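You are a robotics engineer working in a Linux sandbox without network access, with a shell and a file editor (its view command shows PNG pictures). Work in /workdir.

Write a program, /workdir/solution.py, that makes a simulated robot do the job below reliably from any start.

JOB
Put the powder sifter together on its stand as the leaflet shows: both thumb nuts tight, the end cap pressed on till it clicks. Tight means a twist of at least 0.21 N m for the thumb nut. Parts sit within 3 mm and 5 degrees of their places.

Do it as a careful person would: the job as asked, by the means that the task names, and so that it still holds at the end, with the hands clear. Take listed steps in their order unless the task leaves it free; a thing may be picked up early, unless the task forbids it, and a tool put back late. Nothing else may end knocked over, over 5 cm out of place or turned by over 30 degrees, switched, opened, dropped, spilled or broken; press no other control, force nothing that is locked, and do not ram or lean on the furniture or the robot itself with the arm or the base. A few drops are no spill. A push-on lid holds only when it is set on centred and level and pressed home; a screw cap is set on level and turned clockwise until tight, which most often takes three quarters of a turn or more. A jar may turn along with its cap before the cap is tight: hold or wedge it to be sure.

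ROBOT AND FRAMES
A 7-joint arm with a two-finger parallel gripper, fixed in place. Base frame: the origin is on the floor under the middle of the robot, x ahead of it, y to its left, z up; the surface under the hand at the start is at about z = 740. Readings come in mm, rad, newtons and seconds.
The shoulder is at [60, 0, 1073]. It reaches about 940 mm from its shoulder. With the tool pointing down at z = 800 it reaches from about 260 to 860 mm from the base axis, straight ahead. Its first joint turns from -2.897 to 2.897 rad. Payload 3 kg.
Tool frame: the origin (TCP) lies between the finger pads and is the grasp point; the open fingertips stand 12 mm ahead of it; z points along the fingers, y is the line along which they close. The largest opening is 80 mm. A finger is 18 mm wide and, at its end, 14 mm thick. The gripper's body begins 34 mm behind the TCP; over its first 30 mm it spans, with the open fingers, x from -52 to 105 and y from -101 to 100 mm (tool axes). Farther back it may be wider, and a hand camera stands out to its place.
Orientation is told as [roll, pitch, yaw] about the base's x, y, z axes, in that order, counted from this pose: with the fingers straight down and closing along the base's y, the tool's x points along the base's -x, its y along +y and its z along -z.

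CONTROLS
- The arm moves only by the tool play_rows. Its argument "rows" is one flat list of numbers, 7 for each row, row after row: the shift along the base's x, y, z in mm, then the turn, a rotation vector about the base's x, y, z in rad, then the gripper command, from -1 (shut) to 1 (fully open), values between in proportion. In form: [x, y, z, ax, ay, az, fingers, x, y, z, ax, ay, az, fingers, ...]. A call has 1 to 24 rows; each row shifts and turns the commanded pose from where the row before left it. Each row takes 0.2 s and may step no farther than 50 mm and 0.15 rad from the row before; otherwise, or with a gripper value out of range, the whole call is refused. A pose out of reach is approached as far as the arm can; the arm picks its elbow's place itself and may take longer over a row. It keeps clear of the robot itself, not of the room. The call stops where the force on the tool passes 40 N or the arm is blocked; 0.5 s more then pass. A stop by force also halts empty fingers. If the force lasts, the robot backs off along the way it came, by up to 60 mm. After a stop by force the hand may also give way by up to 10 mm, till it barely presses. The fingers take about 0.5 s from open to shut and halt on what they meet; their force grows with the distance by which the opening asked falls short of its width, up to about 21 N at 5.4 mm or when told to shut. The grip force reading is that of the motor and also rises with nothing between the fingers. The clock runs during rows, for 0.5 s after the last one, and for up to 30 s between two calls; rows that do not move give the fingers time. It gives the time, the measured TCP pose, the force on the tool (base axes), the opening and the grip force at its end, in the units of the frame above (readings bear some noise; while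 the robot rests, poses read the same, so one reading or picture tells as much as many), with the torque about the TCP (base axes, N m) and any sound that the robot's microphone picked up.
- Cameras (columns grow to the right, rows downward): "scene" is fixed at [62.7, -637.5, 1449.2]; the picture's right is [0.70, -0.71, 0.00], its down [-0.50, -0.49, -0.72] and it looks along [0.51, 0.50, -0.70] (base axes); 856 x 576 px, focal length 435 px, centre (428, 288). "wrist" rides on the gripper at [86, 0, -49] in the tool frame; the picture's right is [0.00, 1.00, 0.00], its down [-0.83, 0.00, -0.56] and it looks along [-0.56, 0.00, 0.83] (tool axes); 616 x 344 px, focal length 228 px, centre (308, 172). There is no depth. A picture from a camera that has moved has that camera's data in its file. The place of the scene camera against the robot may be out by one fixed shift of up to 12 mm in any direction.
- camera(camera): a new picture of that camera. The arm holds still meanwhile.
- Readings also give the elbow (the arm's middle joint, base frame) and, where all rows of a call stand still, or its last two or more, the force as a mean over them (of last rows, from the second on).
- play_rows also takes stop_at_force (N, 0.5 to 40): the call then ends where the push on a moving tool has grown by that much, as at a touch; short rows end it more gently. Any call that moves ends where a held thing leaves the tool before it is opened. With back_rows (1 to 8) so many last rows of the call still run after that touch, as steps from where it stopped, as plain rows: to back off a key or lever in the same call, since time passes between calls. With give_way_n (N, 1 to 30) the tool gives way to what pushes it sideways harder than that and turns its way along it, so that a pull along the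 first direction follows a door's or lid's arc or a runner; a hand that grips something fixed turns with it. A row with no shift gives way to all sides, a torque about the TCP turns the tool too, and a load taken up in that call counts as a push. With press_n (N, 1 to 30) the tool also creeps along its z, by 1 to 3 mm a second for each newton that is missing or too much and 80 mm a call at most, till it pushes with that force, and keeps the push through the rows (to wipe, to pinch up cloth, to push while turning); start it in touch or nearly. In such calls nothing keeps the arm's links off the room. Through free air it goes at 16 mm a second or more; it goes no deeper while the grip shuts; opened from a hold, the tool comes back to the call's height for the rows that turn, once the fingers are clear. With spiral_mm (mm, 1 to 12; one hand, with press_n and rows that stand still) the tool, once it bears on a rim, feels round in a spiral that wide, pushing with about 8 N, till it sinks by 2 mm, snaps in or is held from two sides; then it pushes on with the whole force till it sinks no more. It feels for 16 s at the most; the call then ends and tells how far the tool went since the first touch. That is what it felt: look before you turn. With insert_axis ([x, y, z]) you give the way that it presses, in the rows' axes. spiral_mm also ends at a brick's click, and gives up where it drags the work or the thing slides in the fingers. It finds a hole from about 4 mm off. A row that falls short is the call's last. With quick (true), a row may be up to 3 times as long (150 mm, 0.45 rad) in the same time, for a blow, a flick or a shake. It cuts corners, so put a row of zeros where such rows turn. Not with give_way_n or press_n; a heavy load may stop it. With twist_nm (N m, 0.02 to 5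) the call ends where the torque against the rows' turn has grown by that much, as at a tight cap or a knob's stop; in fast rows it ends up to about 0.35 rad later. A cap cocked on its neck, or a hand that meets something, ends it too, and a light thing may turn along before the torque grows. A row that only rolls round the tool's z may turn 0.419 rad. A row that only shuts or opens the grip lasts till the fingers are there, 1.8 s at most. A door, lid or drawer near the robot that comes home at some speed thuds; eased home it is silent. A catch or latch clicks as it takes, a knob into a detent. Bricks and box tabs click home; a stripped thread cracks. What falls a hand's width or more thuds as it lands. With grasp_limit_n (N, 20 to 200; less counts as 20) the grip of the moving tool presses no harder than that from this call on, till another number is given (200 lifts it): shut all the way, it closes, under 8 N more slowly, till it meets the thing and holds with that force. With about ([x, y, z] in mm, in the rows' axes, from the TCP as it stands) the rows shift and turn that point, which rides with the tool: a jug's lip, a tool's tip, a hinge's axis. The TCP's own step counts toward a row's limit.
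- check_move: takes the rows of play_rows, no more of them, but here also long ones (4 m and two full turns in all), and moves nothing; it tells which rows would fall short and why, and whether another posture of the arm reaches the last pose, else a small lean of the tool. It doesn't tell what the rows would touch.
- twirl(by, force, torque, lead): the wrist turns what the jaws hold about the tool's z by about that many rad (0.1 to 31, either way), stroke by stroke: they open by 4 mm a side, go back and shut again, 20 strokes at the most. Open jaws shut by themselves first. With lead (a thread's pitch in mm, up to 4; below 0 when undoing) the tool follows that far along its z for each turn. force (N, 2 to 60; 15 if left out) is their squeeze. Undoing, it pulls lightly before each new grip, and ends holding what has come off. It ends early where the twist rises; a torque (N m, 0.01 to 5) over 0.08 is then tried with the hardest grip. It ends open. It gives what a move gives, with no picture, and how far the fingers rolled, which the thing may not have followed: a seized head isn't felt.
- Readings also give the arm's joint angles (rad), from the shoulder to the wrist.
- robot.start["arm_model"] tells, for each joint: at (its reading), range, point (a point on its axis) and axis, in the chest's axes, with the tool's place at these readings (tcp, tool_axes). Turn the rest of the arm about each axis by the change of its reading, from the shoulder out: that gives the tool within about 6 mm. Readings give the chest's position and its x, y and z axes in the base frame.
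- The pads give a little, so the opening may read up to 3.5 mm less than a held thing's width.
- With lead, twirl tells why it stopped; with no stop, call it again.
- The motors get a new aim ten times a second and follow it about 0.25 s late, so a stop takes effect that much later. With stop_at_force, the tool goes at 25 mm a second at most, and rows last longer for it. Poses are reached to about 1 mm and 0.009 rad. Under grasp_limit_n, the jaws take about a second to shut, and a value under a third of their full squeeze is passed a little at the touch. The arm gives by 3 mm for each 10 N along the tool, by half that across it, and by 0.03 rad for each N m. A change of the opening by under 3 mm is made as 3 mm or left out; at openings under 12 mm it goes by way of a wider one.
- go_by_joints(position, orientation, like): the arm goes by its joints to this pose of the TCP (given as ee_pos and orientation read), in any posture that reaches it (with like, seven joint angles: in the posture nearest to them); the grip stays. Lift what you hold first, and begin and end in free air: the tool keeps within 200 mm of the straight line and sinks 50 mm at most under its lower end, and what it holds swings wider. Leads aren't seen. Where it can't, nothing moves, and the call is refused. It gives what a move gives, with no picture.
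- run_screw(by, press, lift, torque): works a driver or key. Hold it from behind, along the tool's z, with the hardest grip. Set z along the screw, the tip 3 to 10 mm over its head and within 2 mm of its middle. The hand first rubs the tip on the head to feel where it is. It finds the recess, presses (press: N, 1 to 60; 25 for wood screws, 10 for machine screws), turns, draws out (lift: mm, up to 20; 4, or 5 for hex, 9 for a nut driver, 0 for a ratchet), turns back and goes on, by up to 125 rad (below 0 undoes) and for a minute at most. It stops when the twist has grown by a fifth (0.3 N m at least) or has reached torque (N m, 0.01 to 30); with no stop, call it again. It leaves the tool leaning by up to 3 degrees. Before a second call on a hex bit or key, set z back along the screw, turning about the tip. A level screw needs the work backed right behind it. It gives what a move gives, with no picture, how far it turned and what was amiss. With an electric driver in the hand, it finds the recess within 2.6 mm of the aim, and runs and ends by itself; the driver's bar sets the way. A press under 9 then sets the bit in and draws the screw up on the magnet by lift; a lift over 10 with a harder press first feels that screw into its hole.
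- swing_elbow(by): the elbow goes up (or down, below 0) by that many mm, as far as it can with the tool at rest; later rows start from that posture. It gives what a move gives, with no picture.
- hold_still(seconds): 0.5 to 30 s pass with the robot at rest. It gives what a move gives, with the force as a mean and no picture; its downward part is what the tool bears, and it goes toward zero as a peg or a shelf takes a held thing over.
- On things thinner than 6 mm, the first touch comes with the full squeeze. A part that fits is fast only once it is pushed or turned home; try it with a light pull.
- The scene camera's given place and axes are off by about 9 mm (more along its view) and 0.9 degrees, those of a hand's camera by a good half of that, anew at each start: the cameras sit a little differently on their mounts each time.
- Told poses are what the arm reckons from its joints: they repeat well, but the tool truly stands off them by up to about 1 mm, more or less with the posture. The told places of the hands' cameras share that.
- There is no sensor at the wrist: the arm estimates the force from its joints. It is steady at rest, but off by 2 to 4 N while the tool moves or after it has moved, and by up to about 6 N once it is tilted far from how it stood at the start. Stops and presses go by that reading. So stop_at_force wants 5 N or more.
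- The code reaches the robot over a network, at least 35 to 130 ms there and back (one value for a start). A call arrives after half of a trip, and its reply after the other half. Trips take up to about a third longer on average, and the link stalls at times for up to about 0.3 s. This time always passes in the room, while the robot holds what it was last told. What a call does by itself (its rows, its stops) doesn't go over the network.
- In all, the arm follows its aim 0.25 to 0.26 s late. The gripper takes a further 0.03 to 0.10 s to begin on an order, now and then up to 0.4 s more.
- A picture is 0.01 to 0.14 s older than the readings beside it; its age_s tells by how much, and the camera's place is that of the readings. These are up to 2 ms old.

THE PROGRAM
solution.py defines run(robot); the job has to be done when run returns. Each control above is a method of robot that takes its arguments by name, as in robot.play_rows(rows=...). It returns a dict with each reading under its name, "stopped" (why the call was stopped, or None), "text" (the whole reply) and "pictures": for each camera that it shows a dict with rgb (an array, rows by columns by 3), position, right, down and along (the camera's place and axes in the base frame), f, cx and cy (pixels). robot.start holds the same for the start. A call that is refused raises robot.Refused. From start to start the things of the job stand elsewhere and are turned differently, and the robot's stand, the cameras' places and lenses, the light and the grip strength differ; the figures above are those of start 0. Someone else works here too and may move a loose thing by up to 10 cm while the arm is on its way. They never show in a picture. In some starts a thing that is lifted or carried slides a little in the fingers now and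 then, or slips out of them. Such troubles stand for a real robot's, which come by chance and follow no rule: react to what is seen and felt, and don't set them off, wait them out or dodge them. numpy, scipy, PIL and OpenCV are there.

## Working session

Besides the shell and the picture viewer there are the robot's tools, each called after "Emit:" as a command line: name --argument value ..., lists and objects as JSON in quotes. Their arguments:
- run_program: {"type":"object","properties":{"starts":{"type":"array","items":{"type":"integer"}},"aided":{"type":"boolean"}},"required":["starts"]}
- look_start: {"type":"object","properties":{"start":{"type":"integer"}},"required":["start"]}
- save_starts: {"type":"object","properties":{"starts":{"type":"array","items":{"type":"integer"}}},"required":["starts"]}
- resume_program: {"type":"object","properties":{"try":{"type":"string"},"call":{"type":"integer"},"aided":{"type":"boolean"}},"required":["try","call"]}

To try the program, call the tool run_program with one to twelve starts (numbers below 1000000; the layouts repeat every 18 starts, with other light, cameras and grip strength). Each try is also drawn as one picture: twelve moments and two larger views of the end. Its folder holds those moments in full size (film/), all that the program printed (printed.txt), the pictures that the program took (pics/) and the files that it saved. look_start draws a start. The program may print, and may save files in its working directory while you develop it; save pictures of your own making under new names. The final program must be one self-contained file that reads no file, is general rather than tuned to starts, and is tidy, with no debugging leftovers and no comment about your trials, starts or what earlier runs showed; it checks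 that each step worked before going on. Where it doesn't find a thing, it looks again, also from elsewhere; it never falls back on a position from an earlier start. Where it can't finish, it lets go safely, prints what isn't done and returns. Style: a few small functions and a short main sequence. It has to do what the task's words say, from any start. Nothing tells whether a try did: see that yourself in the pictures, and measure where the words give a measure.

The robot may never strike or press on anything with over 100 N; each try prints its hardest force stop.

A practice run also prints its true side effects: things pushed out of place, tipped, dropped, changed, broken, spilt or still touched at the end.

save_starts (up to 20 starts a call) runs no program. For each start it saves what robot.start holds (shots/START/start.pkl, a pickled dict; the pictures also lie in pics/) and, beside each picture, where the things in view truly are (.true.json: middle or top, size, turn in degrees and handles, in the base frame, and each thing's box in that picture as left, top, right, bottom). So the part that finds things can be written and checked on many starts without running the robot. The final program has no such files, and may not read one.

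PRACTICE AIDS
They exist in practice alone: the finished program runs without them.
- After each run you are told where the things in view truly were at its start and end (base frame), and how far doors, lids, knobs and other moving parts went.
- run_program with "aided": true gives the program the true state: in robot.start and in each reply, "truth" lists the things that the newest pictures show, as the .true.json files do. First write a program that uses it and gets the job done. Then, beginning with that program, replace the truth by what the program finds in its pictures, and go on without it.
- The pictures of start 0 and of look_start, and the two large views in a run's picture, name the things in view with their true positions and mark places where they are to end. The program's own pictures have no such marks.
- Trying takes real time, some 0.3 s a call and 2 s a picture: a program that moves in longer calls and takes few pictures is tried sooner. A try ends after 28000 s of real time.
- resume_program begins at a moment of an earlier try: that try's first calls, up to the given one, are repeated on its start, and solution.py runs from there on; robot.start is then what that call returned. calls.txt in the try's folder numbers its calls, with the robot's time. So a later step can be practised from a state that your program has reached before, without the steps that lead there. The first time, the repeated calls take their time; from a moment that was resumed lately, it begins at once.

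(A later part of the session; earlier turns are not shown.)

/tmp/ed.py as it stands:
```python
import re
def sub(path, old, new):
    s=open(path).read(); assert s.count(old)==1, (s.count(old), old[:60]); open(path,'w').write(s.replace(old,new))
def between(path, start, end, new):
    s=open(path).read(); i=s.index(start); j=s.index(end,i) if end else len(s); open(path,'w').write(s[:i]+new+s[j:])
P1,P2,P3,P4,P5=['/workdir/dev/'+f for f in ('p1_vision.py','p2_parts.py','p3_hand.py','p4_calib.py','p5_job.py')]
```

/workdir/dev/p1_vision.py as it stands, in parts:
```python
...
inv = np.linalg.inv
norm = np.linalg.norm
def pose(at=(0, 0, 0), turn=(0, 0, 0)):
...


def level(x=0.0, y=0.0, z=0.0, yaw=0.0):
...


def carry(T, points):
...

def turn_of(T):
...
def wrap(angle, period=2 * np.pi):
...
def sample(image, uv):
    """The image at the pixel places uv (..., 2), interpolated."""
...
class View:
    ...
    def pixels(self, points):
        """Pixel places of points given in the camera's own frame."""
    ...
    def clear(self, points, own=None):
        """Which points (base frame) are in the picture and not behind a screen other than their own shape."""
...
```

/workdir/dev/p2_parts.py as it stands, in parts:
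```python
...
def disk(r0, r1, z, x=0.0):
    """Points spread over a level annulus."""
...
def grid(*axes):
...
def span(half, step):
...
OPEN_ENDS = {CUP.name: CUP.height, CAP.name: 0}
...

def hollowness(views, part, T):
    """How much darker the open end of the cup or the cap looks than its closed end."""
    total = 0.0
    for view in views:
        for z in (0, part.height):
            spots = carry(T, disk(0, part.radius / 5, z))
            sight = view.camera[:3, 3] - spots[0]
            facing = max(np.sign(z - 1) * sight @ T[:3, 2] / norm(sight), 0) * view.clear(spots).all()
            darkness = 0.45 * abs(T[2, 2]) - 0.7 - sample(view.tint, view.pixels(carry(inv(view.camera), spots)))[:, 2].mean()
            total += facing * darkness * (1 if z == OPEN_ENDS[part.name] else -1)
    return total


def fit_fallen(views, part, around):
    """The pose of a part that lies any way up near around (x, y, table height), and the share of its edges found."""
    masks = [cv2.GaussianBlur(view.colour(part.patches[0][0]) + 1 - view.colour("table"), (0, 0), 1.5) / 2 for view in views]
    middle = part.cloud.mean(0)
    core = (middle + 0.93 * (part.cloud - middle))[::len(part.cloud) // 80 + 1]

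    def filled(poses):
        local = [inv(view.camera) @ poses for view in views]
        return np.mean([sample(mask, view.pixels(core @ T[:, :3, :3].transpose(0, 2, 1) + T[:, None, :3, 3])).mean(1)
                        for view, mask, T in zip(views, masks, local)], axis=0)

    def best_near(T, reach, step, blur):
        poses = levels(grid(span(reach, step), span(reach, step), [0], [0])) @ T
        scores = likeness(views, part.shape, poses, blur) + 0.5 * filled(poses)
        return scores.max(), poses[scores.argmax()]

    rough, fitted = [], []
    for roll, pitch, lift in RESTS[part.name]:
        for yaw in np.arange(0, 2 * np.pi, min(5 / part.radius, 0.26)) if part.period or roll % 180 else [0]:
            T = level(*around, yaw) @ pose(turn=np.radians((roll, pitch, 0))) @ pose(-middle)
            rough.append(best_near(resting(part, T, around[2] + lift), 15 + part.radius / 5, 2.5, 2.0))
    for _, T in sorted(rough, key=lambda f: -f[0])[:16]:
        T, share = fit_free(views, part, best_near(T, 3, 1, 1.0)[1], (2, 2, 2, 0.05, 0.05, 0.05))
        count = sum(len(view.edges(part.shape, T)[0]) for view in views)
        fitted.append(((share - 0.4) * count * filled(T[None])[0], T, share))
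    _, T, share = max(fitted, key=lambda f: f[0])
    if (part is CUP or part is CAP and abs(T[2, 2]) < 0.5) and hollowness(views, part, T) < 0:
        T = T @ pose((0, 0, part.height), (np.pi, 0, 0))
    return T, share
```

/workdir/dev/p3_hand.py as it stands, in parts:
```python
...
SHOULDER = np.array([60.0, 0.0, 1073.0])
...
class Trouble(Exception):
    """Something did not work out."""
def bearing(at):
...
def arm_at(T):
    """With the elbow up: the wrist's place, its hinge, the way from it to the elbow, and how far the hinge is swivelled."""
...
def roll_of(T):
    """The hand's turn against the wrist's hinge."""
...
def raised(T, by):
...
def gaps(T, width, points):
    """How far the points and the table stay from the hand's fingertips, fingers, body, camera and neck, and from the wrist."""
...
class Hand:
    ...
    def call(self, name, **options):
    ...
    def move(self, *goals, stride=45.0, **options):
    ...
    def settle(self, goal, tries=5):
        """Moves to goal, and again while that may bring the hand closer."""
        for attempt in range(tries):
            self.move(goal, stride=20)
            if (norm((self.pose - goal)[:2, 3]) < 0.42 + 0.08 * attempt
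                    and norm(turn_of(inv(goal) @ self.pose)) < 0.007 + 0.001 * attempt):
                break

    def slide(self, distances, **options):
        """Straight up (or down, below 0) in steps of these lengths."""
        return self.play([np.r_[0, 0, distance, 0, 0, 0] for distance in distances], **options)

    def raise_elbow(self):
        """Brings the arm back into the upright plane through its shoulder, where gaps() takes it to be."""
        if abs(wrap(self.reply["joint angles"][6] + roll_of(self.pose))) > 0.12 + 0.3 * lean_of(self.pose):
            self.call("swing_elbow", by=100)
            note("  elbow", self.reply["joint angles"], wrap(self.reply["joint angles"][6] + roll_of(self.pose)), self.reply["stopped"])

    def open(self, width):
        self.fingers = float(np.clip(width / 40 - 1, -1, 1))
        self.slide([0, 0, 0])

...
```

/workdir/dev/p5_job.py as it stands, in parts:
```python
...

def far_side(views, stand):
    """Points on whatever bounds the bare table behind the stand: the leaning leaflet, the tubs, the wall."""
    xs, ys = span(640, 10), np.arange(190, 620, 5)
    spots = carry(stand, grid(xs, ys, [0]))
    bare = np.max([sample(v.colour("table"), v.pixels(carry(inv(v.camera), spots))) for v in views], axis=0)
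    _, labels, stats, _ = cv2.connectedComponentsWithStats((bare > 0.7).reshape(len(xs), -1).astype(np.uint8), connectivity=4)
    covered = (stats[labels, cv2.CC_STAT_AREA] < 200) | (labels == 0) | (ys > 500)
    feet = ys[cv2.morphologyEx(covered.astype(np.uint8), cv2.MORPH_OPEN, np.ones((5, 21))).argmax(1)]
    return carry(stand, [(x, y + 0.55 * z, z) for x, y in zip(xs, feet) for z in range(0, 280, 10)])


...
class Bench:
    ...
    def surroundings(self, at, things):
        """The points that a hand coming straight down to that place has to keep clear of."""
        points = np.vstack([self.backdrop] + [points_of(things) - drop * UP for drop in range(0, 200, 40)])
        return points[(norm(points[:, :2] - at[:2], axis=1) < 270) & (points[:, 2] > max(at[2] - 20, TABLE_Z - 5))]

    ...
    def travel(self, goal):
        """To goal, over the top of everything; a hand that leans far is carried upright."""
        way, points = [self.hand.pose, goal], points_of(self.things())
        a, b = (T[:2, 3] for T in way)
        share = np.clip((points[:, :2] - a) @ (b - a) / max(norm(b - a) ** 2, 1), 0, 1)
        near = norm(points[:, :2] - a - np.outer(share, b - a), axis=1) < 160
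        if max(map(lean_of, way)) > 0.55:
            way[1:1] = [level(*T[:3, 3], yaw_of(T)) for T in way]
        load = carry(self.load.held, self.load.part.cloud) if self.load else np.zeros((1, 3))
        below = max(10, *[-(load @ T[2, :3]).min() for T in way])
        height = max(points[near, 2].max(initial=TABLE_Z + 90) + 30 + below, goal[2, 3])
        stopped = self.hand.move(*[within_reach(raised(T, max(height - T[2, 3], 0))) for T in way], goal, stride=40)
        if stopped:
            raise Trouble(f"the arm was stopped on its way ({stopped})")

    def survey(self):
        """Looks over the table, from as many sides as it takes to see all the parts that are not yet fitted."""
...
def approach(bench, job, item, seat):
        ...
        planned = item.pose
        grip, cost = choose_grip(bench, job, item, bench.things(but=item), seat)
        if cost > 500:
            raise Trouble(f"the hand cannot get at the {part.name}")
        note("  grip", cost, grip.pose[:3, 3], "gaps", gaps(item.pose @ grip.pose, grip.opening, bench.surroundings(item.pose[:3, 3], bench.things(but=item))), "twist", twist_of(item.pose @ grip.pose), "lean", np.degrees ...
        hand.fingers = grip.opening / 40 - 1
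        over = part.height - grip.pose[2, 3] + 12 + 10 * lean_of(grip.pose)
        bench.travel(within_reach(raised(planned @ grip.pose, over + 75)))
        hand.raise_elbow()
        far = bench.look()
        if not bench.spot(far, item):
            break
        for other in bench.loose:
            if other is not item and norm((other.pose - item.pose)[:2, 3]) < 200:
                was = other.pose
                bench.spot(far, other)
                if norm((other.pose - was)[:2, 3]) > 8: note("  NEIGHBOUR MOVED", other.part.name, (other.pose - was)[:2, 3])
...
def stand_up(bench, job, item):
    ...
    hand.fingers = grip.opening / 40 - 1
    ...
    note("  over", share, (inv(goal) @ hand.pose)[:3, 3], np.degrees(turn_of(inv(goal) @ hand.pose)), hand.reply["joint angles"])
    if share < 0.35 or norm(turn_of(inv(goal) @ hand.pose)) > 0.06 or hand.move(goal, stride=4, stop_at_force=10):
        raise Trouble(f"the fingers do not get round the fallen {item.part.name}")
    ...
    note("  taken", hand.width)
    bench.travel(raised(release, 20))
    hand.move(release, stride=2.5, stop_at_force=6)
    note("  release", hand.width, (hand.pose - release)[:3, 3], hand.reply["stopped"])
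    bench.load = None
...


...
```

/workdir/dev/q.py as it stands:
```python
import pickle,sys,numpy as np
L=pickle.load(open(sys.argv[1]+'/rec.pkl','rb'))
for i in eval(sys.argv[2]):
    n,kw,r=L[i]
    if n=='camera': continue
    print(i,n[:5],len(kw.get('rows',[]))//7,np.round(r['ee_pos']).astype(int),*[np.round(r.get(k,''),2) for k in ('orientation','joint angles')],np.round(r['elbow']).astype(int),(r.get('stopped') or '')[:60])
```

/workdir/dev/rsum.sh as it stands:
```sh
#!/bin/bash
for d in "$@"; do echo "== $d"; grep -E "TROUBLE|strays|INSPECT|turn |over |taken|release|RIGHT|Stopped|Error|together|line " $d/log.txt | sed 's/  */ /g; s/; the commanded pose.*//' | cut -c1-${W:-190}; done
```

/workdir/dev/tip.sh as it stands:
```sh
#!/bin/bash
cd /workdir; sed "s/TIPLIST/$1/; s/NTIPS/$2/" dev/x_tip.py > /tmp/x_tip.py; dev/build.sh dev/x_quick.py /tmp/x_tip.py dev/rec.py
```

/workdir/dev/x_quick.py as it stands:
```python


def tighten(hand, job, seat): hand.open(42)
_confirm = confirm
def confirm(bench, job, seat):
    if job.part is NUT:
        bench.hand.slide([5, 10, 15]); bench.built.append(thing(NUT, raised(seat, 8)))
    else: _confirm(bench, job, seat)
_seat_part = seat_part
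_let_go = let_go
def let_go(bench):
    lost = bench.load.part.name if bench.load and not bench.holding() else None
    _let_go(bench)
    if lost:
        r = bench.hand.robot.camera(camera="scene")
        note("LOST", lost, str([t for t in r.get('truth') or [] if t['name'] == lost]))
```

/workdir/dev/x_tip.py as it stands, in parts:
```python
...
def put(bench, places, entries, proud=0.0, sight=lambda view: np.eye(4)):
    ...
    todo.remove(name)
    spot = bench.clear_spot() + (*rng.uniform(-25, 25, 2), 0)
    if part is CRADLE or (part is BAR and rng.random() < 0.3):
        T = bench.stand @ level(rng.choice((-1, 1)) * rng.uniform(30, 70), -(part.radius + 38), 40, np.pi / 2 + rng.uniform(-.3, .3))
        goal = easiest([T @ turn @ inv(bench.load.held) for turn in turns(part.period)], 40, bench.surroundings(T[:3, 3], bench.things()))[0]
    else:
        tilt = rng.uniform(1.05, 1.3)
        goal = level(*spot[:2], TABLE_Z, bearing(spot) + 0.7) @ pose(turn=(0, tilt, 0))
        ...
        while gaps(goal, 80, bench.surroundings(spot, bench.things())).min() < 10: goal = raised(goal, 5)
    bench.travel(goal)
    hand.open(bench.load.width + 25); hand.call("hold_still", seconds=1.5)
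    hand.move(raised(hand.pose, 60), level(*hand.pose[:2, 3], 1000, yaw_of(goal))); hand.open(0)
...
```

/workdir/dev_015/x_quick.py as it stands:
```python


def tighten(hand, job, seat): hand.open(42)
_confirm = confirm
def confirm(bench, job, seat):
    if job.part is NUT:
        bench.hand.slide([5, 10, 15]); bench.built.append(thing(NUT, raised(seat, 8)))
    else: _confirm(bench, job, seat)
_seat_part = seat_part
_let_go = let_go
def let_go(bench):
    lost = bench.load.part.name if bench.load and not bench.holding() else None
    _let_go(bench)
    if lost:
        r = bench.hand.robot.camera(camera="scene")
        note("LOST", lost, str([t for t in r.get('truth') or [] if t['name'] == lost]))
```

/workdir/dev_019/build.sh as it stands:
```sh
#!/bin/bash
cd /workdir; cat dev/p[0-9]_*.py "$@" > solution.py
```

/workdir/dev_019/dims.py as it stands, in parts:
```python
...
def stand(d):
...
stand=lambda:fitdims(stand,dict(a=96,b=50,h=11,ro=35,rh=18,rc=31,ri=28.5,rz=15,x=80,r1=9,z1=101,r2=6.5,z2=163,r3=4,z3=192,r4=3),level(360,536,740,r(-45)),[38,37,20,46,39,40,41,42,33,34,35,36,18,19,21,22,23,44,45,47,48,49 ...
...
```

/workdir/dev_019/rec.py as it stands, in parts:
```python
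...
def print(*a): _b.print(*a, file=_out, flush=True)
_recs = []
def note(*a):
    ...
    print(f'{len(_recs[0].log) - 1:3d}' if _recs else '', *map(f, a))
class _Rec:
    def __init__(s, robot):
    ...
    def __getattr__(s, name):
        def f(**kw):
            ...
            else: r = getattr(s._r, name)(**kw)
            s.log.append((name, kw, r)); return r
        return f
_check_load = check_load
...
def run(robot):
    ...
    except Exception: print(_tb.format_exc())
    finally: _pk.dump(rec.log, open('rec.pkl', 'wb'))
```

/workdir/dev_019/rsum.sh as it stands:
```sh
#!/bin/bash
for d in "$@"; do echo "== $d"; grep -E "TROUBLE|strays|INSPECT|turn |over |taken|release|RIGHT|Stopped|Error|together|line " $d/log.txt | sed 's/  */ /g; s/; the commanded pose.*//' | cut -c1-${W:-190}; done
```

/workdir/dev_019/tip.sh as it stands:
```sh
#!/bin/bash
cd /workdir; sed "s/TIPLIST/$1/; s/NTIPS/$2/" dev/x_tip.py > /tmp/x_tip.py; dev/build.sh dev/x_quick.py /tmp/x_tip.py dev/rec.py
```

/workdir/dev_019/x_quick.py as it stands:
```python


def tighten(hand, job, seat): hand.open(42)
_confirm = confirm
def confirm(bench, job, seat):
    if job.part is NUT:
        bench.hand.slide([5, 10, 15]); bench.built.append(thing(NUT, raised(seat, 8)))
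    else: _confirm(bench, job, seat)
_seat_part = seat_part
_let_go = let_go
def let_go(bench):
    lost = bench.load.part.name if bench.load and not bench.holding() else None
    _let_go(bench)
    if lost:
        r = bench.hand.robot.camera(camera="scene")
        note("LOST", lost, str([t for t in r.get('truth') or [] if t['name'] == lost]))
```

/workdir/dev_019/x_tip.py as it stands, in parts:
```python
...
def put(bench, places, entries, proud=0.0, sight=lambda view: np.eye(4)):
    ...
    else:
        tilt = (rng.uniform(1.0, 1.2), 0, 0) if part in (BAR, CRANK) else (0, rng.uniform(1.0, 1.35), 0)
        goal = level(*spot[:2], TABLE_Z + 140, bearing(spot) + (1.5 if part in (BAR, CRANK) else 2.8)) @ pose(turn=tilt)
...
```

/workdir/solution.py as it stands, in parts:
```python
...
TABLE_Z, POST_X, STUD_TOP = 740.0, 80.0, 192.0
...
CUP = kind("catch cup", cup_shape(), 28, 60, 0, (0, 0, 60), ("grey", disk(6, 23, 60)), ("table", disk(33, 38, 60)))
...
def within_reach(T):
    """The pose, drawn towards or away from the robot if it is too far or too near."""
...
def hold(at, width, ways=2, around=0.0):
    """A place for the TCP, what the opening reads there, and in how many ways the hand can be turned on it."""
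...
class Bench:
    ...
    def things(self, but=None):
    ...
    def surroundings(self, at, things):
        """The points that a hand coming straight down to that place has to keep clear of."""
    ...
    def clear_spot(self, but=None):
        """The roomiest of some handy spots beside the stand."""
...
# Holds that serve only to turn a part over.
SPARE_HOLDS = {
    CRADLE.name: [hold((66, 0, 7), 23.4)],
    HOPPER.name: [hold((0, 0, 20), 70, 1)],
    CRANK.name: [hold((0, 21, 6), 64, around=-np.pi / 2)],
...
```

```bash
cd /workdir; cat > /tmp/e1.py <<'E'
exec(open('/tmp/ed.py').read())
between(P2,'def hollowness(','def fit_fallen','''def hollowness(views, part, T):
    """How much darker the open end of the cup or the cap looks than its closed end."""
    total = 0.0
    for view, z in product(views, (0, part.height)):
        spots = carry(T, disk(0, 0.7 * part.radius, z))
        sight = view.camera[:3, 3] - spots[0]
        facing = max(np.sign(z - 1) * sight @ T[:3, 2] / norm(sight), 0) * view.clear(spots).all()
        brightness = np.percentile(sample(view.tint, view.pixels(carry(inv(view.camera), spots)))[:, 2], 20)
        total += facing * (0.45 * abs(T[2, 2]) - 0.9 - brightness) * (1 if z == OPEN_ENDS[part.name] else -1)
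    return total


''')
between(P3,'    def raise_elbow','    def open(','''    def raise_elbow(self):
        """Brings the arm back into the upright plane through its shoulder, where arm_at() takes it to be."""
        aside = (self.reply["elbow"] - SHOULDER) @ level(yaw=bearing(arm_at(self.pose)[0]))[:3, 1]
        if abs(aside) > 35:
            self.call("swing_elbow", by=300)
            note("  elbow", aside, (self.reply["elbow"] - SHOULDER) @ level(yaw=bearing(arm_at(self.pose)[0]))[:3, 1], self.reply["joint angles"], wrap(self.reply["joint angles"][6] + roll_of(self.pose)), self.reply["stopped"])

''')
s=open(P5).read(); s=s.replace("        hand.raise_elbow()\n","").replace("    hand.raise_elbow()\n",""); open(P5,'w').write(s)
sub(P5,'''            raise Trouble(f"the arm was stopped on its way ({stopped})")
''','''            raise Trouble(f"the arm was stopped on its way ({stopped})")
        self.hand.raise_elbow()
''')
sub(P5,'''    return carry(stand, [(x, y + 0.55 * z, z) for x, y in zip(xs, feet) for z in range(0, 280, 10)])''','''    back = [(x, min(y + 0.55 * z, 545), z) for x, y in zip(xs, feet) for z in range(0, 280, 10)]
    return carry(stand, np.vstack([back, grid(xs[[0, -1]], span(400, 20), np.arange(0, 600, 20))]))''')
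sub(P5,'''"""Points on whatever bounds the bare table behind the stand: the leaning leaflet, the tubs, the wall."""''','''"""Points on what bounds the bare table: the leaning leaflet, the tubs and the wall behind the stand, and its two ends."""''')
sub(P5,"axis=1) < 270) & (points","axis=1) < 330) & (points")
s=open(P5).read(); s=s.replace("far_side(","bounds("); open(P5,'w').write(s)
sub('/workdir/dev/x_tip.py','rng.uniform(1.05, 1.3)','rng.uniform(1.0, 1.2)')
sub('/workdir/dev/x_tip.py',"    bench.travel(goal)\n","    while gaps(goal, 80, bench.backdrop).min() < 20: goal = pose(-0.03 * (spot - bench.stand[:3, 3])) @ goal\n    bench.travel(goal)\n")
E
python3 /tmp/e1.py; python3 /tmp/t1.py | cut -c1-30;  python3 dev/q.py runs/020_start89 "range(156,164)";python3 dev/q.py runs/020_start89 "range(274,282)"; python3 dev/q.py runs/020_start89 "range(333,337)"; grep -h elbow runs/020*/log.txt | head -20
```

```text
73 cup 90 90 0.59 0.43 f0.6 c-
76 cup 90 78 0.10 0.04 f0.1 c-
79 cap 90 91 0.77 0.18 f0.4 c-
80 cup 90 89 0.65 0.24 f0.2 c-
81 cup 90 90 0.75 0.25 f0.3 c-
81 cap 180 178 0.92 2.99 f0.9 
83 cup 90 90 0.84 0.08 f0.3 c-
83 cap 90 91 0.87 0.31 f0.5 c-
88 cup 103 103 0.71 0.01 f0.5 
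89 cup 90 90 0.70 0.27 f0.4 c-
85 cup 180 180 0.66 1.00 f0.6 
157 play_ 1 [400 537 834] [ 0.   -0.    1.56] [ 1.44  0.65 -0.46  1.87  0.42  0.72 -0.82] [ 129  243 1280] 
158 play_ 1 [401 537 834] [ 0.   -0.    1.57] [ 1.44  0.65 -0.46  1.87  0.42  0.72 -0.83] [ 130  243 1280] 
159 play_ 8 [402 536 804] [ 0.   -0.    1.57] [ 1.41  0.7  -0.42  1.85  0.44  0.67 -0.85] [ 136  253 1265] 
160 play_ 3 [402 536 805] [-0.   -0.    1.57] [ 1.41  0.7  -0.42  1.86  0.44  0.67 -0.85] [ 136  253 1265] 
161 play_ 4 [401 536 839] [ 0.   -0.    1.57] [ 1.45  0.64 -0.47  1.87  0.42  0.73 -0.84] [ 128  242 1282] 
163 play_ 20 [332 534 919] [-0.01  1.22  1.79] [ 1.56  1.24 -0.57  0.79 -0.22  2.19 -0.79] [ 109  321 1111] stopped in row 18: the arm was blocked; the commanded pose i
275 play_ 12 [375 442 903] [-0.02  0.17  2.02] [ 2.86 -1.32 -1.57  2.08 -1.42  1.61 -0.24] [ 377   -6 1150] 
276 play_ 24 [391 448 889] [-0.03  0.12  1.9 ] [ 2.86 -1.46 -1.55  2.04 -1.52  1.66 -0.15] [ 385   -8 1109] 
277 play_ 24 [393 449 887] [-0.04  0.12  1.89] [ 2.86 -1.47 -1.56  2.04 -1.52  1.65 -0.13] [ 385   -9 1107] 
278 play_ 24 [395 450 884] [-0.04  0.11  1.87] [ 2.86 -1.39 -1.6   2.04 -1.47  1.56 -0.13] [ 382   -8 1128] 
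279 play_ 1 [396 451 882] [-0.04  0.11  1.86] [ 2.86 -1.39 -1.61  2.04 -1.47  1.56 -0.12] [ 382   -8 1127] 
280 play_ 3 [396 451 882] [-0.04  0.11  1.86] [ 2.86 -1.39 -1.61  2.04 -1.47  1.56 -0.12] [ 382   -8 1128] 
281 play_ 5 [396 451 882] [-0.04  0.11  1.86] [ 2.86 -1.39 -1.61  2.04 -1.47  1.56 -0.12] [ 382   -8 1128] 
333 play_ 4 [ 378 -179  838] [ 0.   -0.    0.22] [ 0.37  0.02 -0.87  2.84  0.06  0.3  -0.77] [ 137  -38 1388] 
335 play_ 24 [ 358  526 1014] [-0.  -0.   1.7] [ 1.04  0.22  0.02  1.93 -0.01  0.98 -0.64] [ 134  130 1363] 
336 play_ 17 [338 532 966] [-0.02  1.25  1.77] [ 1.37  1.18 -0.16  0.68 -0.58  2.35 -0.74] [ 137  314 1120] stopped in row 14: the arm was blocked; the commanded pose i
 39   elbow [0.515 0.517 -0.422 2.135 0.073 0.864 -0.473] -0.22 None
 57   elbow [1.208 0.319 -0.265 2.421 0.202 0.412 -2.105] -0.15 None
 99   elbow [1.372 0.63 -0.218 1.82 0.19 0.707 -0.545] -0.13 None
129   elbow [1.454 0.531 -0.316 1.812 0.215 0.831 -0.536] -0.13 None
150   elbow [0.906 0.522 -0.403 1.927 0.302 0.867 0.072] -0.16 None
172   elbow [0.417 0.506 -0.051 1.787 0.035 0.85 -0.902] -0.02 None
 32   elbow [0.553 0.241 0.714 2.379 -0.279 0.593 0.433] 0.20 None
103   elbow [1.381 -0.192 -1.731 2.585 -0.354 0.555 -0.051] 0.26 None
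116   elbow [2.623 -0.36 -2.334 2.512 -0.635 0.457 -1.253] 0.44 None
129   elbow [2.85 -1.03 -2.094 1.71 -1.026 1.051 -1.274] 0.56 None
139   elbow [1.805 -0.086 -1.452 2.388 -0.12 0.77 -1.136] 0.09 None
153   elbow [1.497 0.536 -0.536 1.871 0.354 0.836 -0.792] -0.23 None
166   elbow [1.285 0.611 -0.297 1.871 0.253 0.698 -0.735] -0.17 None
221   elbow [0.482 -0.246 -0.627 2.967 -0.37 0.398 -0.311] 0.26 None
266   elbow [2.859 -1.208 -1.77 2.168 -1.45 1.4 -0.305] 0.51 None
304   elbow [1.388 0.4 -0.442 2.157 0.276 0.644 -0.824] -0.19 None
324   elbow [0.168 -0.314 -0.754 2.808 -0.384 0.606 -0.456] 0.27 None
368   elbow [0.187 -0.319 -0.773 2.806 -0.393 0.607 -0.45] 0.28 None
452   elbow [-0.017 0.267 -0.518 2.372 0.255 0.553 -1.234] -0.18 None
473   elbow [0.215 0.644 -0.253 1.782 0.223 0.747 -0.682] -0.14 None
```

```bash
cd /workdir; cat > /tmp/e1.py <<'E'
exec(open('/tmp/ed.py').read())
sub(P3,'''                    and norm(turn_of(inv(goal) @ self.pose)) < 0.007 + 0.001 * attempt):
                break
''','''                    and norm(turn_of(inv(goal) @ self.pose)) < 0.007 + 0.001 * attempt):
                return
        if norm((self.pose - goal)[:3, 3]) > 4 or norm(turn_of(inv(goal) @ self.pose)) > 0.06:
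            raise Trouble("the arm does not get where it should")
''')
sub(P5,"    if share < 0.35 or norm(turn_of(inv(goal) @ hand.pose)) > 0.06 or hand.move(","    if share < 0.35 or hand.move(")
sub(P5,"    bench.travel(raised(release, 20))\n","    bench.travel(raised(release, 20))\n    hand.settle(raised(release, 20), tries=1)\n")
E
python3 /tmp/e1.py; dev/tip.sh "'cup disc paddle bar nut crank cap'.split()" 5
```

```text
(no output)
```

Emit:
run_program --starts '[91,92,93,94]' --aided true

```text
start 91: the simulator could not run this start; take another

start 92: the simulator could not run this start; take another

start 93: the simulator could not run this start; take another

start 94: the program ran to its end; ended at 615 s after 203 calls; force stops 0; side effects: none; picture: runs/021_start94/film.png
truly, at the start (base frame, mm): catch cup middle [18.0, 748.0, 770.0], turned 135.0 degrees; hopper cradle middle [379.0, 699.0, 746.0], turned 123.0 degrees; sifter hopper middle [206.0, 691.0, 776.0], turned -132.0 degrees; sieve disc middle [328.0, 387.0, 759.0], turned 71.0 degrees; sifter paddle middle [499.0, 208.0, 788.0], turned -61.0 degrees; bridge bar middle [560.0, 503.0, 746.0], turned 37.0 degrees; sifter crank middle [430.0, 330.0, 759.0], turned -158.0 degrees; thumb nut middle [177.0, 567.0, 748.0], turned 151.0 degrees; thumb nut middle [222.0, 595.0, 748.0], turned -128.0 degrees; end cap middle [467.0, 544.0, 748.0], turned 16.0 degrees; peg block middle [499.0, 208.0, 754.0], turned -61.0 degrees
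truly, at the end (base frame, mm): catch cup middle [656.0, 334.0, 770.0], turned -130.0 degrees; hopper cradle middle [379.0, 699.0, 746.0], turned 123.0 degrees; sifter hopper middle [206.0, 691.0, 776.0], turned -132.0 degrees; sieve disc middle [328.0, 387.0, 759.0], turned 71.0 degrees; sifter paddle middle [499.0, 208.0, 788.0], turned -61.0 degrees; bridge bar middle [560.0, 503.0, 746.0], turned 37.0 degrees; sifter crank middle [430.0, 330.0, 759.0], turned -158.0 degrees; thumb nut middle [177.0, 567.0, 748.0], turned 151.0 degrees; thumb nut middle [222.0, 595.0, 748.0], turned -128.0 degrees; end cap middle [467.0, 544.0, 748.0], turned 16.0 degrees; peg block middle [499.0, 208.0, 754.0], turned -61.0 degrees; sealed citric acid tub middle [969.0, 488.0, 804.0], turned -45.0 degrees; leaflet middle [637.0, 764.0, 873.0], turned -50.0 degrees
```

```bash
cd /workdir; sed -i 's/grep -E "TROUBLE|strays|INSPECT|turn |over |taken|release|RIGHT|/grep -E "TROUBLE|LOST|INSPECT|turn |/; s/cut -c1/sed "s,\\(LOST[a-z ]*\\).*.centre.:\\([^]]*]\\).*.tilt.:\\( [0-9]*\\).*,\\1\\2\\3,; s, gaps.*leans, leans," | cut -c1/' dev/rsum.sh; W=150 dev/rsum.sh runs/021_*
```

```text
== runs/021_start91
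 35 TROUBLE TIPPED on purpose
 38 LOST catch cup  [559.0, 194.0, 768.0] 90
 99 TROUBLE the catch cup is not to be seen
146 INSPECT truth catch cup [539 90 768] 90 est 90.19 off [0.8 0.5 -0.5]
146 turn 54.22 leans 50.08 40.11 left 0.00 twist 1.59 width 53.50
169 INSPECT truth catch cup [572 177 770] 0 est 0.28 off [0.2 -0.4 0.4]
265 TROUBLE TIPPED on purpose
268 LOST sifter paddle  [552.0, 173.0, 748.0] 90
296 INSPECT truth sifter paddle [552 173 748] 90 est 90.14 off [-0.3 -0.3 -0.4]
296 turn 187.24 leans 42.70 42.97 left 5.16 twist 0.91 width 9
319 INSPECT truth sifter paddle [574 175 776] 0 est 0.16 off [0.2 0.6 0.2]
356 TROUBLE TIPPED on purpose
359 LOST bridge bar  [304.0, 399.0, 752.0] 4
385 INSPECT truth bridge bar [304 399 752] 4 est 4.48 off [0.5 -0.0 0.6]
385 turn 14.49 leans 4.48 0.00 left 0.00 twist 0.05 width 23.80
403 INSPECT truth bridge bar [572 177 746] 0 est 0.32 off [1.1 0.1 0.5]
454 TROUBLE the thumb nut is not in the fingers
457 LOST thumb nut  [269.0, 391.0, 748.0] 0
472 INSPECT truth thumb nut [269 391 748] 0 est 0.92 off [0.2 -0.3 0.3]
== runs/021_start92
 47 TROUBLE TIPPED on purpose
 50 LOST catch cup  [603.0, 239.0, 768.0] 90
 87 INSPECT truth catch cup [603 239 768] 90 est 90.20 off [0.8 1.1 -0.2]
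 87 turn 49.38 leans 50.09 40.11 left 0.00 twist 0.66 width 53.50
108 INSPECT truth catch cup [608 210 770] 0 est 0.45 off [0.9 1.0 0.2]
187 TROUBLE TIPPED on purpose
190 LOST sieve disc  [264.0, 307.0, 759.0] 0
222 INSPECT truth sieve disc [264 307 759] 0 est 0.19 off [0.3 0.7 0.5]
255 TROUBLE TIPPED on purpose
258 LOST sifter paddle  [11.0, 483.0, 776.0] 0
289 INSPECT truth sifter paddle [11 483 776] 0 est 0.28 off [0.3 0.3 0.5]
324 TROUBLE TIPPED on purpose
327 LOST bridge bar  [148.0, 415.0, 752.0] 4
354 INSPECT truth bridge bar [148 415 752] 4 est 4.61 off [0.3 1.3 0.8]
354 turn 10.04 leans 4.61 0.00 left 0.00 twist -0.67 width 23.80
376 INSPECT truth bridge bar [-46 653 746] 0 est 0.75 off [-0.6 1.2 0.4]
== runs/021_start93
 34 TROUBLE TIPPED on purpose
 37 LOST catch cup  [455.0, 121.0, 770.0] 0
 49 INSPECT truth catch cup [455 121 770] 0 est 0.30 off [0.1 -0.1 -0.3]
132 TROUBLE TIPPED on purpose
135 LOST sieve disc  [164.0, 466.0, 759.0] 0
150 INSPECT truth sieve disc [164 466 759] 0 est 0.13 off [-0.6 0.3 -0.5]
159 TROUBLE the sieve disc is not in the fingers
162 LOST sieve disc  [163.0, 465.0, 759.0] 0
175 INSPECT truth sieve disc [163 465 759] 0 est 0.03 off [0.3 0.4 -0.2]
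210 TROUBLE TIPPED on purpose
213 LOST sifter paddle  [102.0, 608.0, 748.0] 89
243 INSPECT truth sifter paddle [102 608 748] 89 est 89.61 off [-0.2 0.8 -0.1]
243 turn 542.48 leans 17.68 54.43 left 25.78 twist 0.84 width 9
252 TROUBLE the sifter paddle is not in the fingers
255 LOST sifter paddle  [106.0, 615.0, 748.0] 90
284 INSPECT truth sifter paddle [106 615 748] 90 est 89.68 off [-0.1 -0.1 0.1]
284 turn 525.01 leans 12.79 54.43 left 25.78 twist 0.92 width 9
307 INSPECT truth sifter paddle [33 667 748] 89 est 90.07 off [-0.4 -0.2 -0.5]
307 turn 325.67 leans 21.89 54.43 left 13.75 twist 1.41 width 9
331 INSPECT truth sifter paddle [0 672 776] 0 est 0.14 off [-0.4 0.5 -0.2]
394 TROUBLE TIPPED on purpose
397 LOST thumb nut  [363.0, 362.0, 748.0] 0
426 INSPECT truth thumb nut [231 427 748] 180 est 179.65 off [-0.4 0.3 -0.7]
426 turn 2384.43 leans 7.31 51.57 left 120.89 twist 0.12 width 27.80
449 INSPECT truth thumb nut [22 669 748] 180 est 179.02 off [-0.4 0.6 -0.2]
449 turn 2148.47 leans 22.61 51.57 left 104.85 twist 0.73 width 27.80
470 TROUBLE the thumb nut is not to be seen
487 INSPECT truth thumb nut [-28 678 748] 0 est 0.21 off [-0.3 -0.1 -0.1]
== runs/021_start94
 47 TROUBLE TIPPED on purpose
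 50 LOST catch cup  [656.0, 334.0, 770.0] 180
 81 INSPECT truth catch cup [656 334 770] 180 est 179.55 off [-0.8 0.3 -2.2]
 81 TROUBLE the hand cannot get at the fallen catch cup
111 INSPECT truth catch cup [656 334 770] 180 est 179.63 off [-0.9 0.3 -2.3]
111 TROUBLE the hand cannot get at the fallen catch cup
142 INSPECT truth catch cup [656 334 770] 180 est 179.60 off [-0.8 0.6 -2.3]
142 TROUBLE the hand cannot get at the fallen catch cup
172 INSPECT truth catch cup [656 334 770] 180 est 179.38 off [-0.8 0.6 -2.4]
172 TROUBLE the hand cannot get at the fallen catch cup
201 INSPECT truth catch cup [656 334 770] 180 est 179.76 off [-0.9 0.3 -2.1]
201 TROUBLE the hand cannot get at the fallen catch cup
Stopped: the hand cannot get at the fallen catch cup. Not done: catch cup, hopper cradle, sifter hopper, sieve disc, sifter paddle, bridge bar, thumb 
```

```bash
cd /workdir; for r in 91 92 93; do tail -3 runs/021_start$r/log.txt | cut -c1-160; ls -la --time-style=full-iso runs/021_start$r/log.txt; done; ps aux --sort=-%cpu | head -5 | cut -c1-160; grep -n "while " dev/p[0-9]*.py dev/x_tip.py dev/x_quick.py | cut -c1-200
```

```text
494   approach [-0.4 0.1 0.2] [471.2 350.6 740.5] 0.97
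499   held [0.2 0.1 0.1 0.0] [-0.0 0.0 -0.3 -0.0] 0.96 0.96 
499     true-est (hand) [-0.1 -0.7 -0.7] tilt 0 est 0.44
-rw-r--r-- 1 agent agent 15148 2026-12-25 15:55:30.896249220 +0000 runs/021_start91/log.txt
401   approach [1.1 -0.1 0.1] [341.8 569.2 740.8] 0.52
408   held [-0.1 -0.1 -0.1 -0.0] [0.0 0.0 0.0 -0.0] 0.53 0.53 
408     true-est (hand) [0.3 -0.1 -0.1] tilt 0 est 0.01
-rw-r--r-- 1 agent agent 11759 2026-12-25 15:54:30.668251924 +0000 runs/021_start92/log.txt
537   approach [-0.1 0.0 0.5] [386.0 285.5 740.2] 0.97
542   held [0.2 -0.1 -0.2 -0.0] [-0.1 -0.1 -0.0 0.0] 0.92 0.92 
542     true-est (hand) [-0.5 -0.8 -0.5] tilt 0 est 0.13
-rw-r--r-- 1 agent agent 17215 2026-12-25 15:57:19.672244335 +0000 runs/021_start93/log.txt
USER       PID %CPU %MEM    VSZ   RSS TTY      STAT START   TIME COMMAND
root      3805  0.6  0.0      0     0 ?        I    13:21   3:51 [kdamond.0]
root         1  0.3  0.3  65732 13592 ?        S<Ll 10:26   2:53 /process_api --firecracker-init --addr 0.0.0.0:2024 --max-ws-buffer-size 32768 --block-local-co
root        53  0.1  0.0      0     0 ?        S    10:26   0:59 [kswapd0]
dev/p2_parts.py:156:    while len(found) < most and scores.max() > 0.12:
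dev/p3_hand.py:161:        """Moves to goal, and again while that may bring the hand closer."""
dev/p5_job.py:127:        while gaps(goal, 80, self.surroundings(goal[:3, 3], self.things())).min() < 25 and goal[2, 3] < TABLE_Z + 330:
dev/p5_job.py:336:    while height > -3:
dev/p5_job.py:387:        while len(twists) < 15 and max(twists) - twists[0] < 2.4 * TIGHT:
dev/p5_job.py:573:    while bench.lacks(part):
dev/p5_job.py:597:    """Moves parts to a clear spot while that is easy, if they would be hard to fit from where they lie."""
dev/x_tip.py:25:        while gaps(goal, 80, bench.surroundings(spot, bench.things())).min() < 10: goal = raised(goal, 5)
dev/x_tip.py:26:    while gaps(goal, 80, bench.backdrop).min() < 20: goal = pose(-0.03 * (spot - bench.stand[:3, 3])) @ goal
```

```bash
cd /workdir; cat > /tmp/e1.py <<'E'
exec(open('/tmp/ed.py').read())
X='/workdir/dev/x_tip.py'
sub(X,"        while gaps(goal, 80, bench.surroundings(spot, bench.things())).min() < 10: goal = raised(goal, 5)\n","        for _ in range(30):\n            if gaps(goal, 80, bench.surroundings(spot, bench.things())).min() < 10: goal = raised(goal, 5)\n")
sub(X,"    while gaps(goal, 80, bench.backdrop).min() < 20: goal = pose(-0.03 * (spot - bench.stand[:3, 3])) @ goal\n","")
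sub(X,"    spot = bench.clear_spot() + (*rng.uniform(-25, 25, 2), 0)\n","    spot = bench.clear_spot() + (*rng.uniform(-25, 25, 2), 0)\n    spot = spot + bench.stand[:3, 0] * max(-290 - carry(inv(bench.stand), spot)[0], 0)\n")
R='/workdir/dev/rec.py'
sub(R,"            s.log.append((name, kw, r)); return r\n","            s.log.append((name, kw, r)); _dog()\n            if len(s.log) > 1500: raise RuntimeError('too many calls')\n            return r\n")
sub(R,"class _Rec:","""import signal as _sig
def _bark(*a): raise RuntimeError('watchdog')
def _dog(t=240):
    try: _sig.signal(_sig.SIGVTALRM, _bark); _sig.setitimer(_sig.ITIMER_VIRTUAL, t)
    except Exception as e: print('no watchdog', e) if len(_recs[0].log) < 3 else None
class _Rec:""")
sub(R,"    finally: _pk.dump(","    finally: _dog(0); _pk.dump(")
sub(P5,"SPARE_HOLDS = {\n","SPARE_HOLDS = {\n    CUP.name: [hold((0, 0, 14), 53.5, 1)],\n")
sub(P5,'''        while gaps(goal, 80, self.surroundings(goal[:3, 3], self.things())).min() < 25 and goal[2, 3] < TABLE_Z + 330:
            goal = within_reach(raised(goal, 20))
''','''        for _ in range(12):
            if gaps(goal, 80, self.surroundings(goal[:3, 3], self.things())).min() < 25:
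                goal = within_reach(raised(goal, 20))
''')
E
python3 /tmp/e1.py; dev/build.sh dev/rec.py; python3 -c "import ast;ast.parse(open('solution.py').read())"; python3 -m pyflakes solution.py 2>&1 | head
```

```text
python3.13: No module named pyflakes
```

Emit:
run_program --starts '[95,96,97,98,99,100]'

```text
start 95: the program ran to its end; ended at 1107 s after 451 calls; force stops 0; side effects: sf cap on the floor; picture: runs/022_start95/film.png
truly, at the start (base frame, mm): catch cup middle [216.0, 406.0, 770.0], turned 173.0 degrees; hopper cradle middle [351.0, 693.0, 746.0], turned -45.0 degrees; sifter hopper middle [121.0, 678.0, 776.0], turned 131.0 degrees; sieve disc middle [364.0, 268.0, 759.0], turned 9.0 degrees; sifter paddle middle [537.0, 267.0, 788.0], turned -43.0 degrees; bridge bar middle [498.0, 562.0, 746.0], turned -81.0 degrees; sifter crank middle [566.0, 391.0, 759.0], turned -55.0 degrees; thumb nut middle [72.0, 753.0, 748.0], turned 131.0 degrees; thumb nut middle [383.0, 372.0, 748.0], turned 53.0 degrees; end cap middle [337.0, 597.0, 748.0], turned -93.0 degrees
truly, at the end (base frame, mm): catch cup middle [290.0, 531.0, 782.0], turned 173.0 degrees; hopper cradle middle [291.0, 530.0, 851.0], turned -45.0 degrees; sifter hopper middle [290.0, 531.0, 864.0], turned 129.0 degrees; sieve disc middle [289.0, 531.0, 880.0], turned 113.0 degrees; sifter paddle middle [290.0, 530.0, 902.0], turned -45.0 degrees; bridge bar middle [291.0, 531.0, 911.0], turned -45.0 degrees; sifter crank middle [305.0, 515.0, 937.0], turned -44.0 degrees; thumb nut middle [233.0, 587.0, 925.0], turned 123.0 degrees; thumb nut middle [346.0, 474.0, 925.0], turned 76.0 degrees; peg block middle [537.0, 267.0, 754.0],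 turned -43.0 degrees

start 96: the program ran to its end; ended at 726 s after 280 calls; force stops 0; side effects: none; picture: runs/022_start96/film.png
truly, at the start (base frame, mm): catch cup middle [176.0, 517.0, 770.0], turned 179.0 degrees; hopper cradle middle [229.0, 724.0, 746.0], turned -50.0 degrees; sifter hopper middle [51.0, 666.0, 776.0], turned -109.0 degrees; sieve disc middle [511.0, 486.0, 759.0], turned 171.0 degrees; sifter paddle middle [453.0, 266.0, 788.0], turned -14.0 degrees; bridge bar middle [694.0, 418.0, 746.0], turned 173.0 degrees; sifter crank middle [432.0, 667.0, 759.0], turned -36.0 degrees; thumb nut middle [189.0, 424.0, 748.0], turned 80.0 degrees; thumb nut middle [531.0, 371.0, 748.0], turned 19.0 degrees; end cap middle [327.0, 301.0, 748.0], turned 141.0 degrees; peg block middle [453.0, 266.0, 754.0], turned -14.0 degrees
truly, at the end (base frame, mm): catch cup middle [325.0, 494.0, 782.0], turned -136.0 degrees; hopper cradle middle [325.0, 496.0, 851.0], turned -45.0 degrees; sifter hopper middle [325.0, 496.0, 864.0], turned -123.0 degrees; sieve disc middle [325.0, 495.0, 880.0], turned -159.0 degrees; sifter paddle middle [325.0, 495.0, 902.0], turned -45.0 degrees; bridge bar middle [325.0, 495.0, 911.0], turned -45.0 degrees; sifter crank middle [341.0, 480.0, 937.0], turned -44.0 degrees; thumb nut middle [268.0, 552.0, 925.0], turned 129.0 degrees; thumb nut middle [382.0, 439.0, 925.0], turned 65.0 degrees; end cap middle [325.0, 495.0, 939.0], turned -158.0 degrees; peg block middle [453.0, 266.0, 754.0], turned -14.0 degrees; leaflet middle [577.0, 775.0, 873.0], turned -41.0 degrees

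start 97: the program ran to its end; ended at 766 s after 294 calls; force stops 0; side effects: none; picture: runs/022_start97/film.png
truly, at the start (base frame, mm): catch cup middle [263.0, 378.0, 770.0], turned -90.0 degrees; hopper cradle middle [359.0, 671.0, 746.0], turned 159.0 degrees; sifter hopper middle [181.0, 464.0, 776.0], turned -80.0 degrees; sieve disc middle [396.0, 254.0, 759.0], turned 29.0 degrees; sifter paddle middle [572.0, 336.0, 788.0], turned -80.0 degrees; bridge bar middle [621.0, 448.0, 746.0], turned -55.0 degrees; sifter crank middle [458.0, 193.0, 759.0], turned -142.0 degrees; thumb nut middle [149.0, 754.0, 748.0], turned 39.0 degrees; thumb nut middle [521.0, 410.0, 748.0], turned 27.0 degrees; end cap middle [613.0, 217.0, 748.0], turned 2.0 degrees; peg block middle [572.0, 336.0, 754.0], turned -80.0 degrees
truly, at the end (base frame, mm): catch cup middle [361.0, 461.0, 782.0], turned -15.0 degrees; hopper cradle middle [361.0, 460.0, 851.0], turned 135.0 degrees; sifter hopper middle [361.0, 460.0, 864.0], turned -65.0 degrees; sieve disc middle [360.0, 460.0, 880.0], turned 75.0 degrees; sifter paddle middle [360.0, 460.0, 902.0], turned -45.0 degrees; bridge bar middle [360.0, 459.0, 911.0], turned -45.0 degrees; sifter crank middle [376.0, 445.0, 937.0], turned -44.0 degrees; thumb nut middle [304.0, 516.0, 925.0], turned 43.0 degrees; thumb nut middle [417.0, 403.0, 925.0], turned -113.0 degrees; end cap middle [360.0, 460.0, 938.0], turned 93.0 degrees; peg block middle [572.0, 337.0, 754.0], turned -80.0 degrees; leaflet middle [577.0, 747.0, 873.0], turned -46.0 degrees

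start 98: the program ran to its end; ended at 712 s after 277 calls; force stops 0; side effects: none; picture: runs/022_start98/film.png
truly, at the start (base frame, mm): catch cup middle [200.0, 364.0, 770.0], turned 141.0 degrees; hopper cradle middle [255.0, 612.0, 746.0], turned 18.0 degrees; sifter hopper middle [72.0, 511.0, 776.0], turned 135.0 degrees; sieve disc middle [727.0, 246.0, 759.0], turned -12.0 degrees; sifter paddle middle [494.0, 256.0, 788.0], turned -32.0 degrees; bridge bar middle [621.0, 373.0, 746.0], turned 131.0 degrees; sifter crank middle [491.0, 526.0, 759.0], turned 81.0 degrees; thumb nut middle [313.0, 281.0, 748.0], turned -65.0 degrees; thumb nut middle [420.0, 557.0, 748.0], turned 38.0 degrees; end cap middle [599.0, 151.0, 748.0], turned -25.0 degrees
truly, at the end (base frame, mm): catch cup middle [325.0, 425.0, 782.0], turned -160.0 degrees; hopper cradle middle [325.0, 425.0, 851.0], turned 135.0 degrees; sifter hopper middle [325.0, 425.0, 864.0], turned 134.0 degrees; sieve disc middle [324.0, 425.0, 880.0], turned 33.0 degrees; sifter paddle middle [324.0, 425.0, 902.0], turned -45.0 degrees; bridge bar middle [325.0, 425.0, 911.0], turned 135.0 degrees; sifter crank middle [339.0, 409.0, 937.0], turned -45.0 degrees; thumb nut middle [269.0, 481.0, 925.0], turned -29.0 degrees; thumb nut middle [382.0, 368.0, 925.0], turned 104.0 degrees; end cap middle [324.0, 424.0, 939.0], turned 65.0 degrees; peg block middle [494.0, 256.0, 754.0], turned -32.0 degrees; leaflet middle [611.0, 634.0, 873.0], turned -48.0 degrees

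start 99: the program ran to its end; ended at 744 s after 294 calls; force stops 0; side effects: none; picture: runs/022_start99/film.png
truly, at the start (base frame, mm): catch cup middle [75.0, 577.0, 770.0], turned 123.0 degrees; hopper cradle middle [180.0, 773.0, 746.0], turned -43.0 degrees; sifter hopper middle [-3.0, 688.0, 776.0], turned 171.0 degrees; sieve disc middle [465.0, 490.0, 759.0], turned 121.0 degrees; sifter paddle middle [425.0, 133.0, 788.0], turned -35.0 degrees; bridge bar middle [668.0, 243.0, 746.0], turned 64.0 degrees; sifter crank middle [399.0, 597.0, 759.0], turned -155.0 degrees; thumb nut middle [95.0, 485.0, 748.0], turned -171.0 degrees; thumb nut middle [333.0, 675.0, 748.0], turned 146.0 degrees; end cap middle [507.0, 395.0, 748.0], turned 32.0 degrees
truly, at the end (base frame, mm): catch cup middle [291.0, 460.0, 782.0], turned 108.0 degrees; hopper cradle middle [290.0, 460.0, 851.0], turned -45.0 degrees; sifter hopper middle [290.0, 460.0, 864.0], turned 171.0 degrees; sieve disc middle [290.0, 459.0, 880.0], turned 137.0 degrees; bridge bar middle [290.0, 460.0, 911.0], turned 135.0 degrees; sifter crank middle [306.0, 444.0, 937.0], turned -45.0 degrees; thumb nut middle [233.0, 516.0, 925.0], turned -174.0 degrees; thumb nut middle [346.0, 403.0, 925.0], turned -175.0 degrees; end cap middle [291.0, 460.0, 939.0], turned 137.0 degrees; leaflet middle [521.0, 692.0, 873.0], turned -45.0 degrees

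start 100: the program ran to its end; ended at 1514 s after 662 calls; force stops 0; side effects: none; picture: runs/022_start100/film.png
truly, at the start (base frame, mm): catch cup middle [41.0, 575.0, 770.0], turned -126.0 degrees; hopper cradle middle [248.0, 759.0, 746.0], turned 163.0 degrees; sifter hopper middle [69.0, 848.0, 776.0], turned 22.0 degrees; sieve disc middle [317.0, 369.0, 759.0], turned -50.0 degrees; sifter paddle middle [488.0, 285.0, 788.0], turned -46.0 degrees; bridge bar middle [495.0, 433.0, 746.0], turned -47.0 degrees; sifter crank middle [402.0, 596.0, 759.0], turned -90.0 degrees; thumb nut middle [111.0, 602.0, 748.0], turned 51.0 degrees; thumb nut middle [153.0, 533.0, 748.0], turned -118.0 degrees; end cap middle [387.0, 451.0, 748.0], turned -163.0 degrees
truly, at the end (base frame, mm): catch cup middle [255.0, 565.0, 782.0], turned -139.0 degrees; hopper cradle middle [255.0, 566.0, 851.0], turned 135.0 degrees; sifter hopper middle [255.0, 566.0, 864.0], turned -8.0 degrees; sieve disc middle [254.0, 566.0, 880.0], turned -50.0 degrees; sifter paddle middle [254.0, 566.0, 902.0], turned -41.0 degrees; bridge bar middle [254.0, 566.0, 911.0], turned -45.0 degrees; sifter crank middle [272.0, 554.0, 937.0], turned -36.0 degrees; thumb nut middle [198.0, 622.0, 925.0], turned 144.0 degrees; thumb nut middle [311.0, 509.0, 925.0], turned -103.0 degrees; end cap middle [387.0, 451.0, 748.0], turned -163.0 degrees; peg block middle [488.0, 285.0, 754.0], turned -46.0 degrees; leaflet middle [442.0, 888.0, 873.0], turned -45.0 degrees
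```

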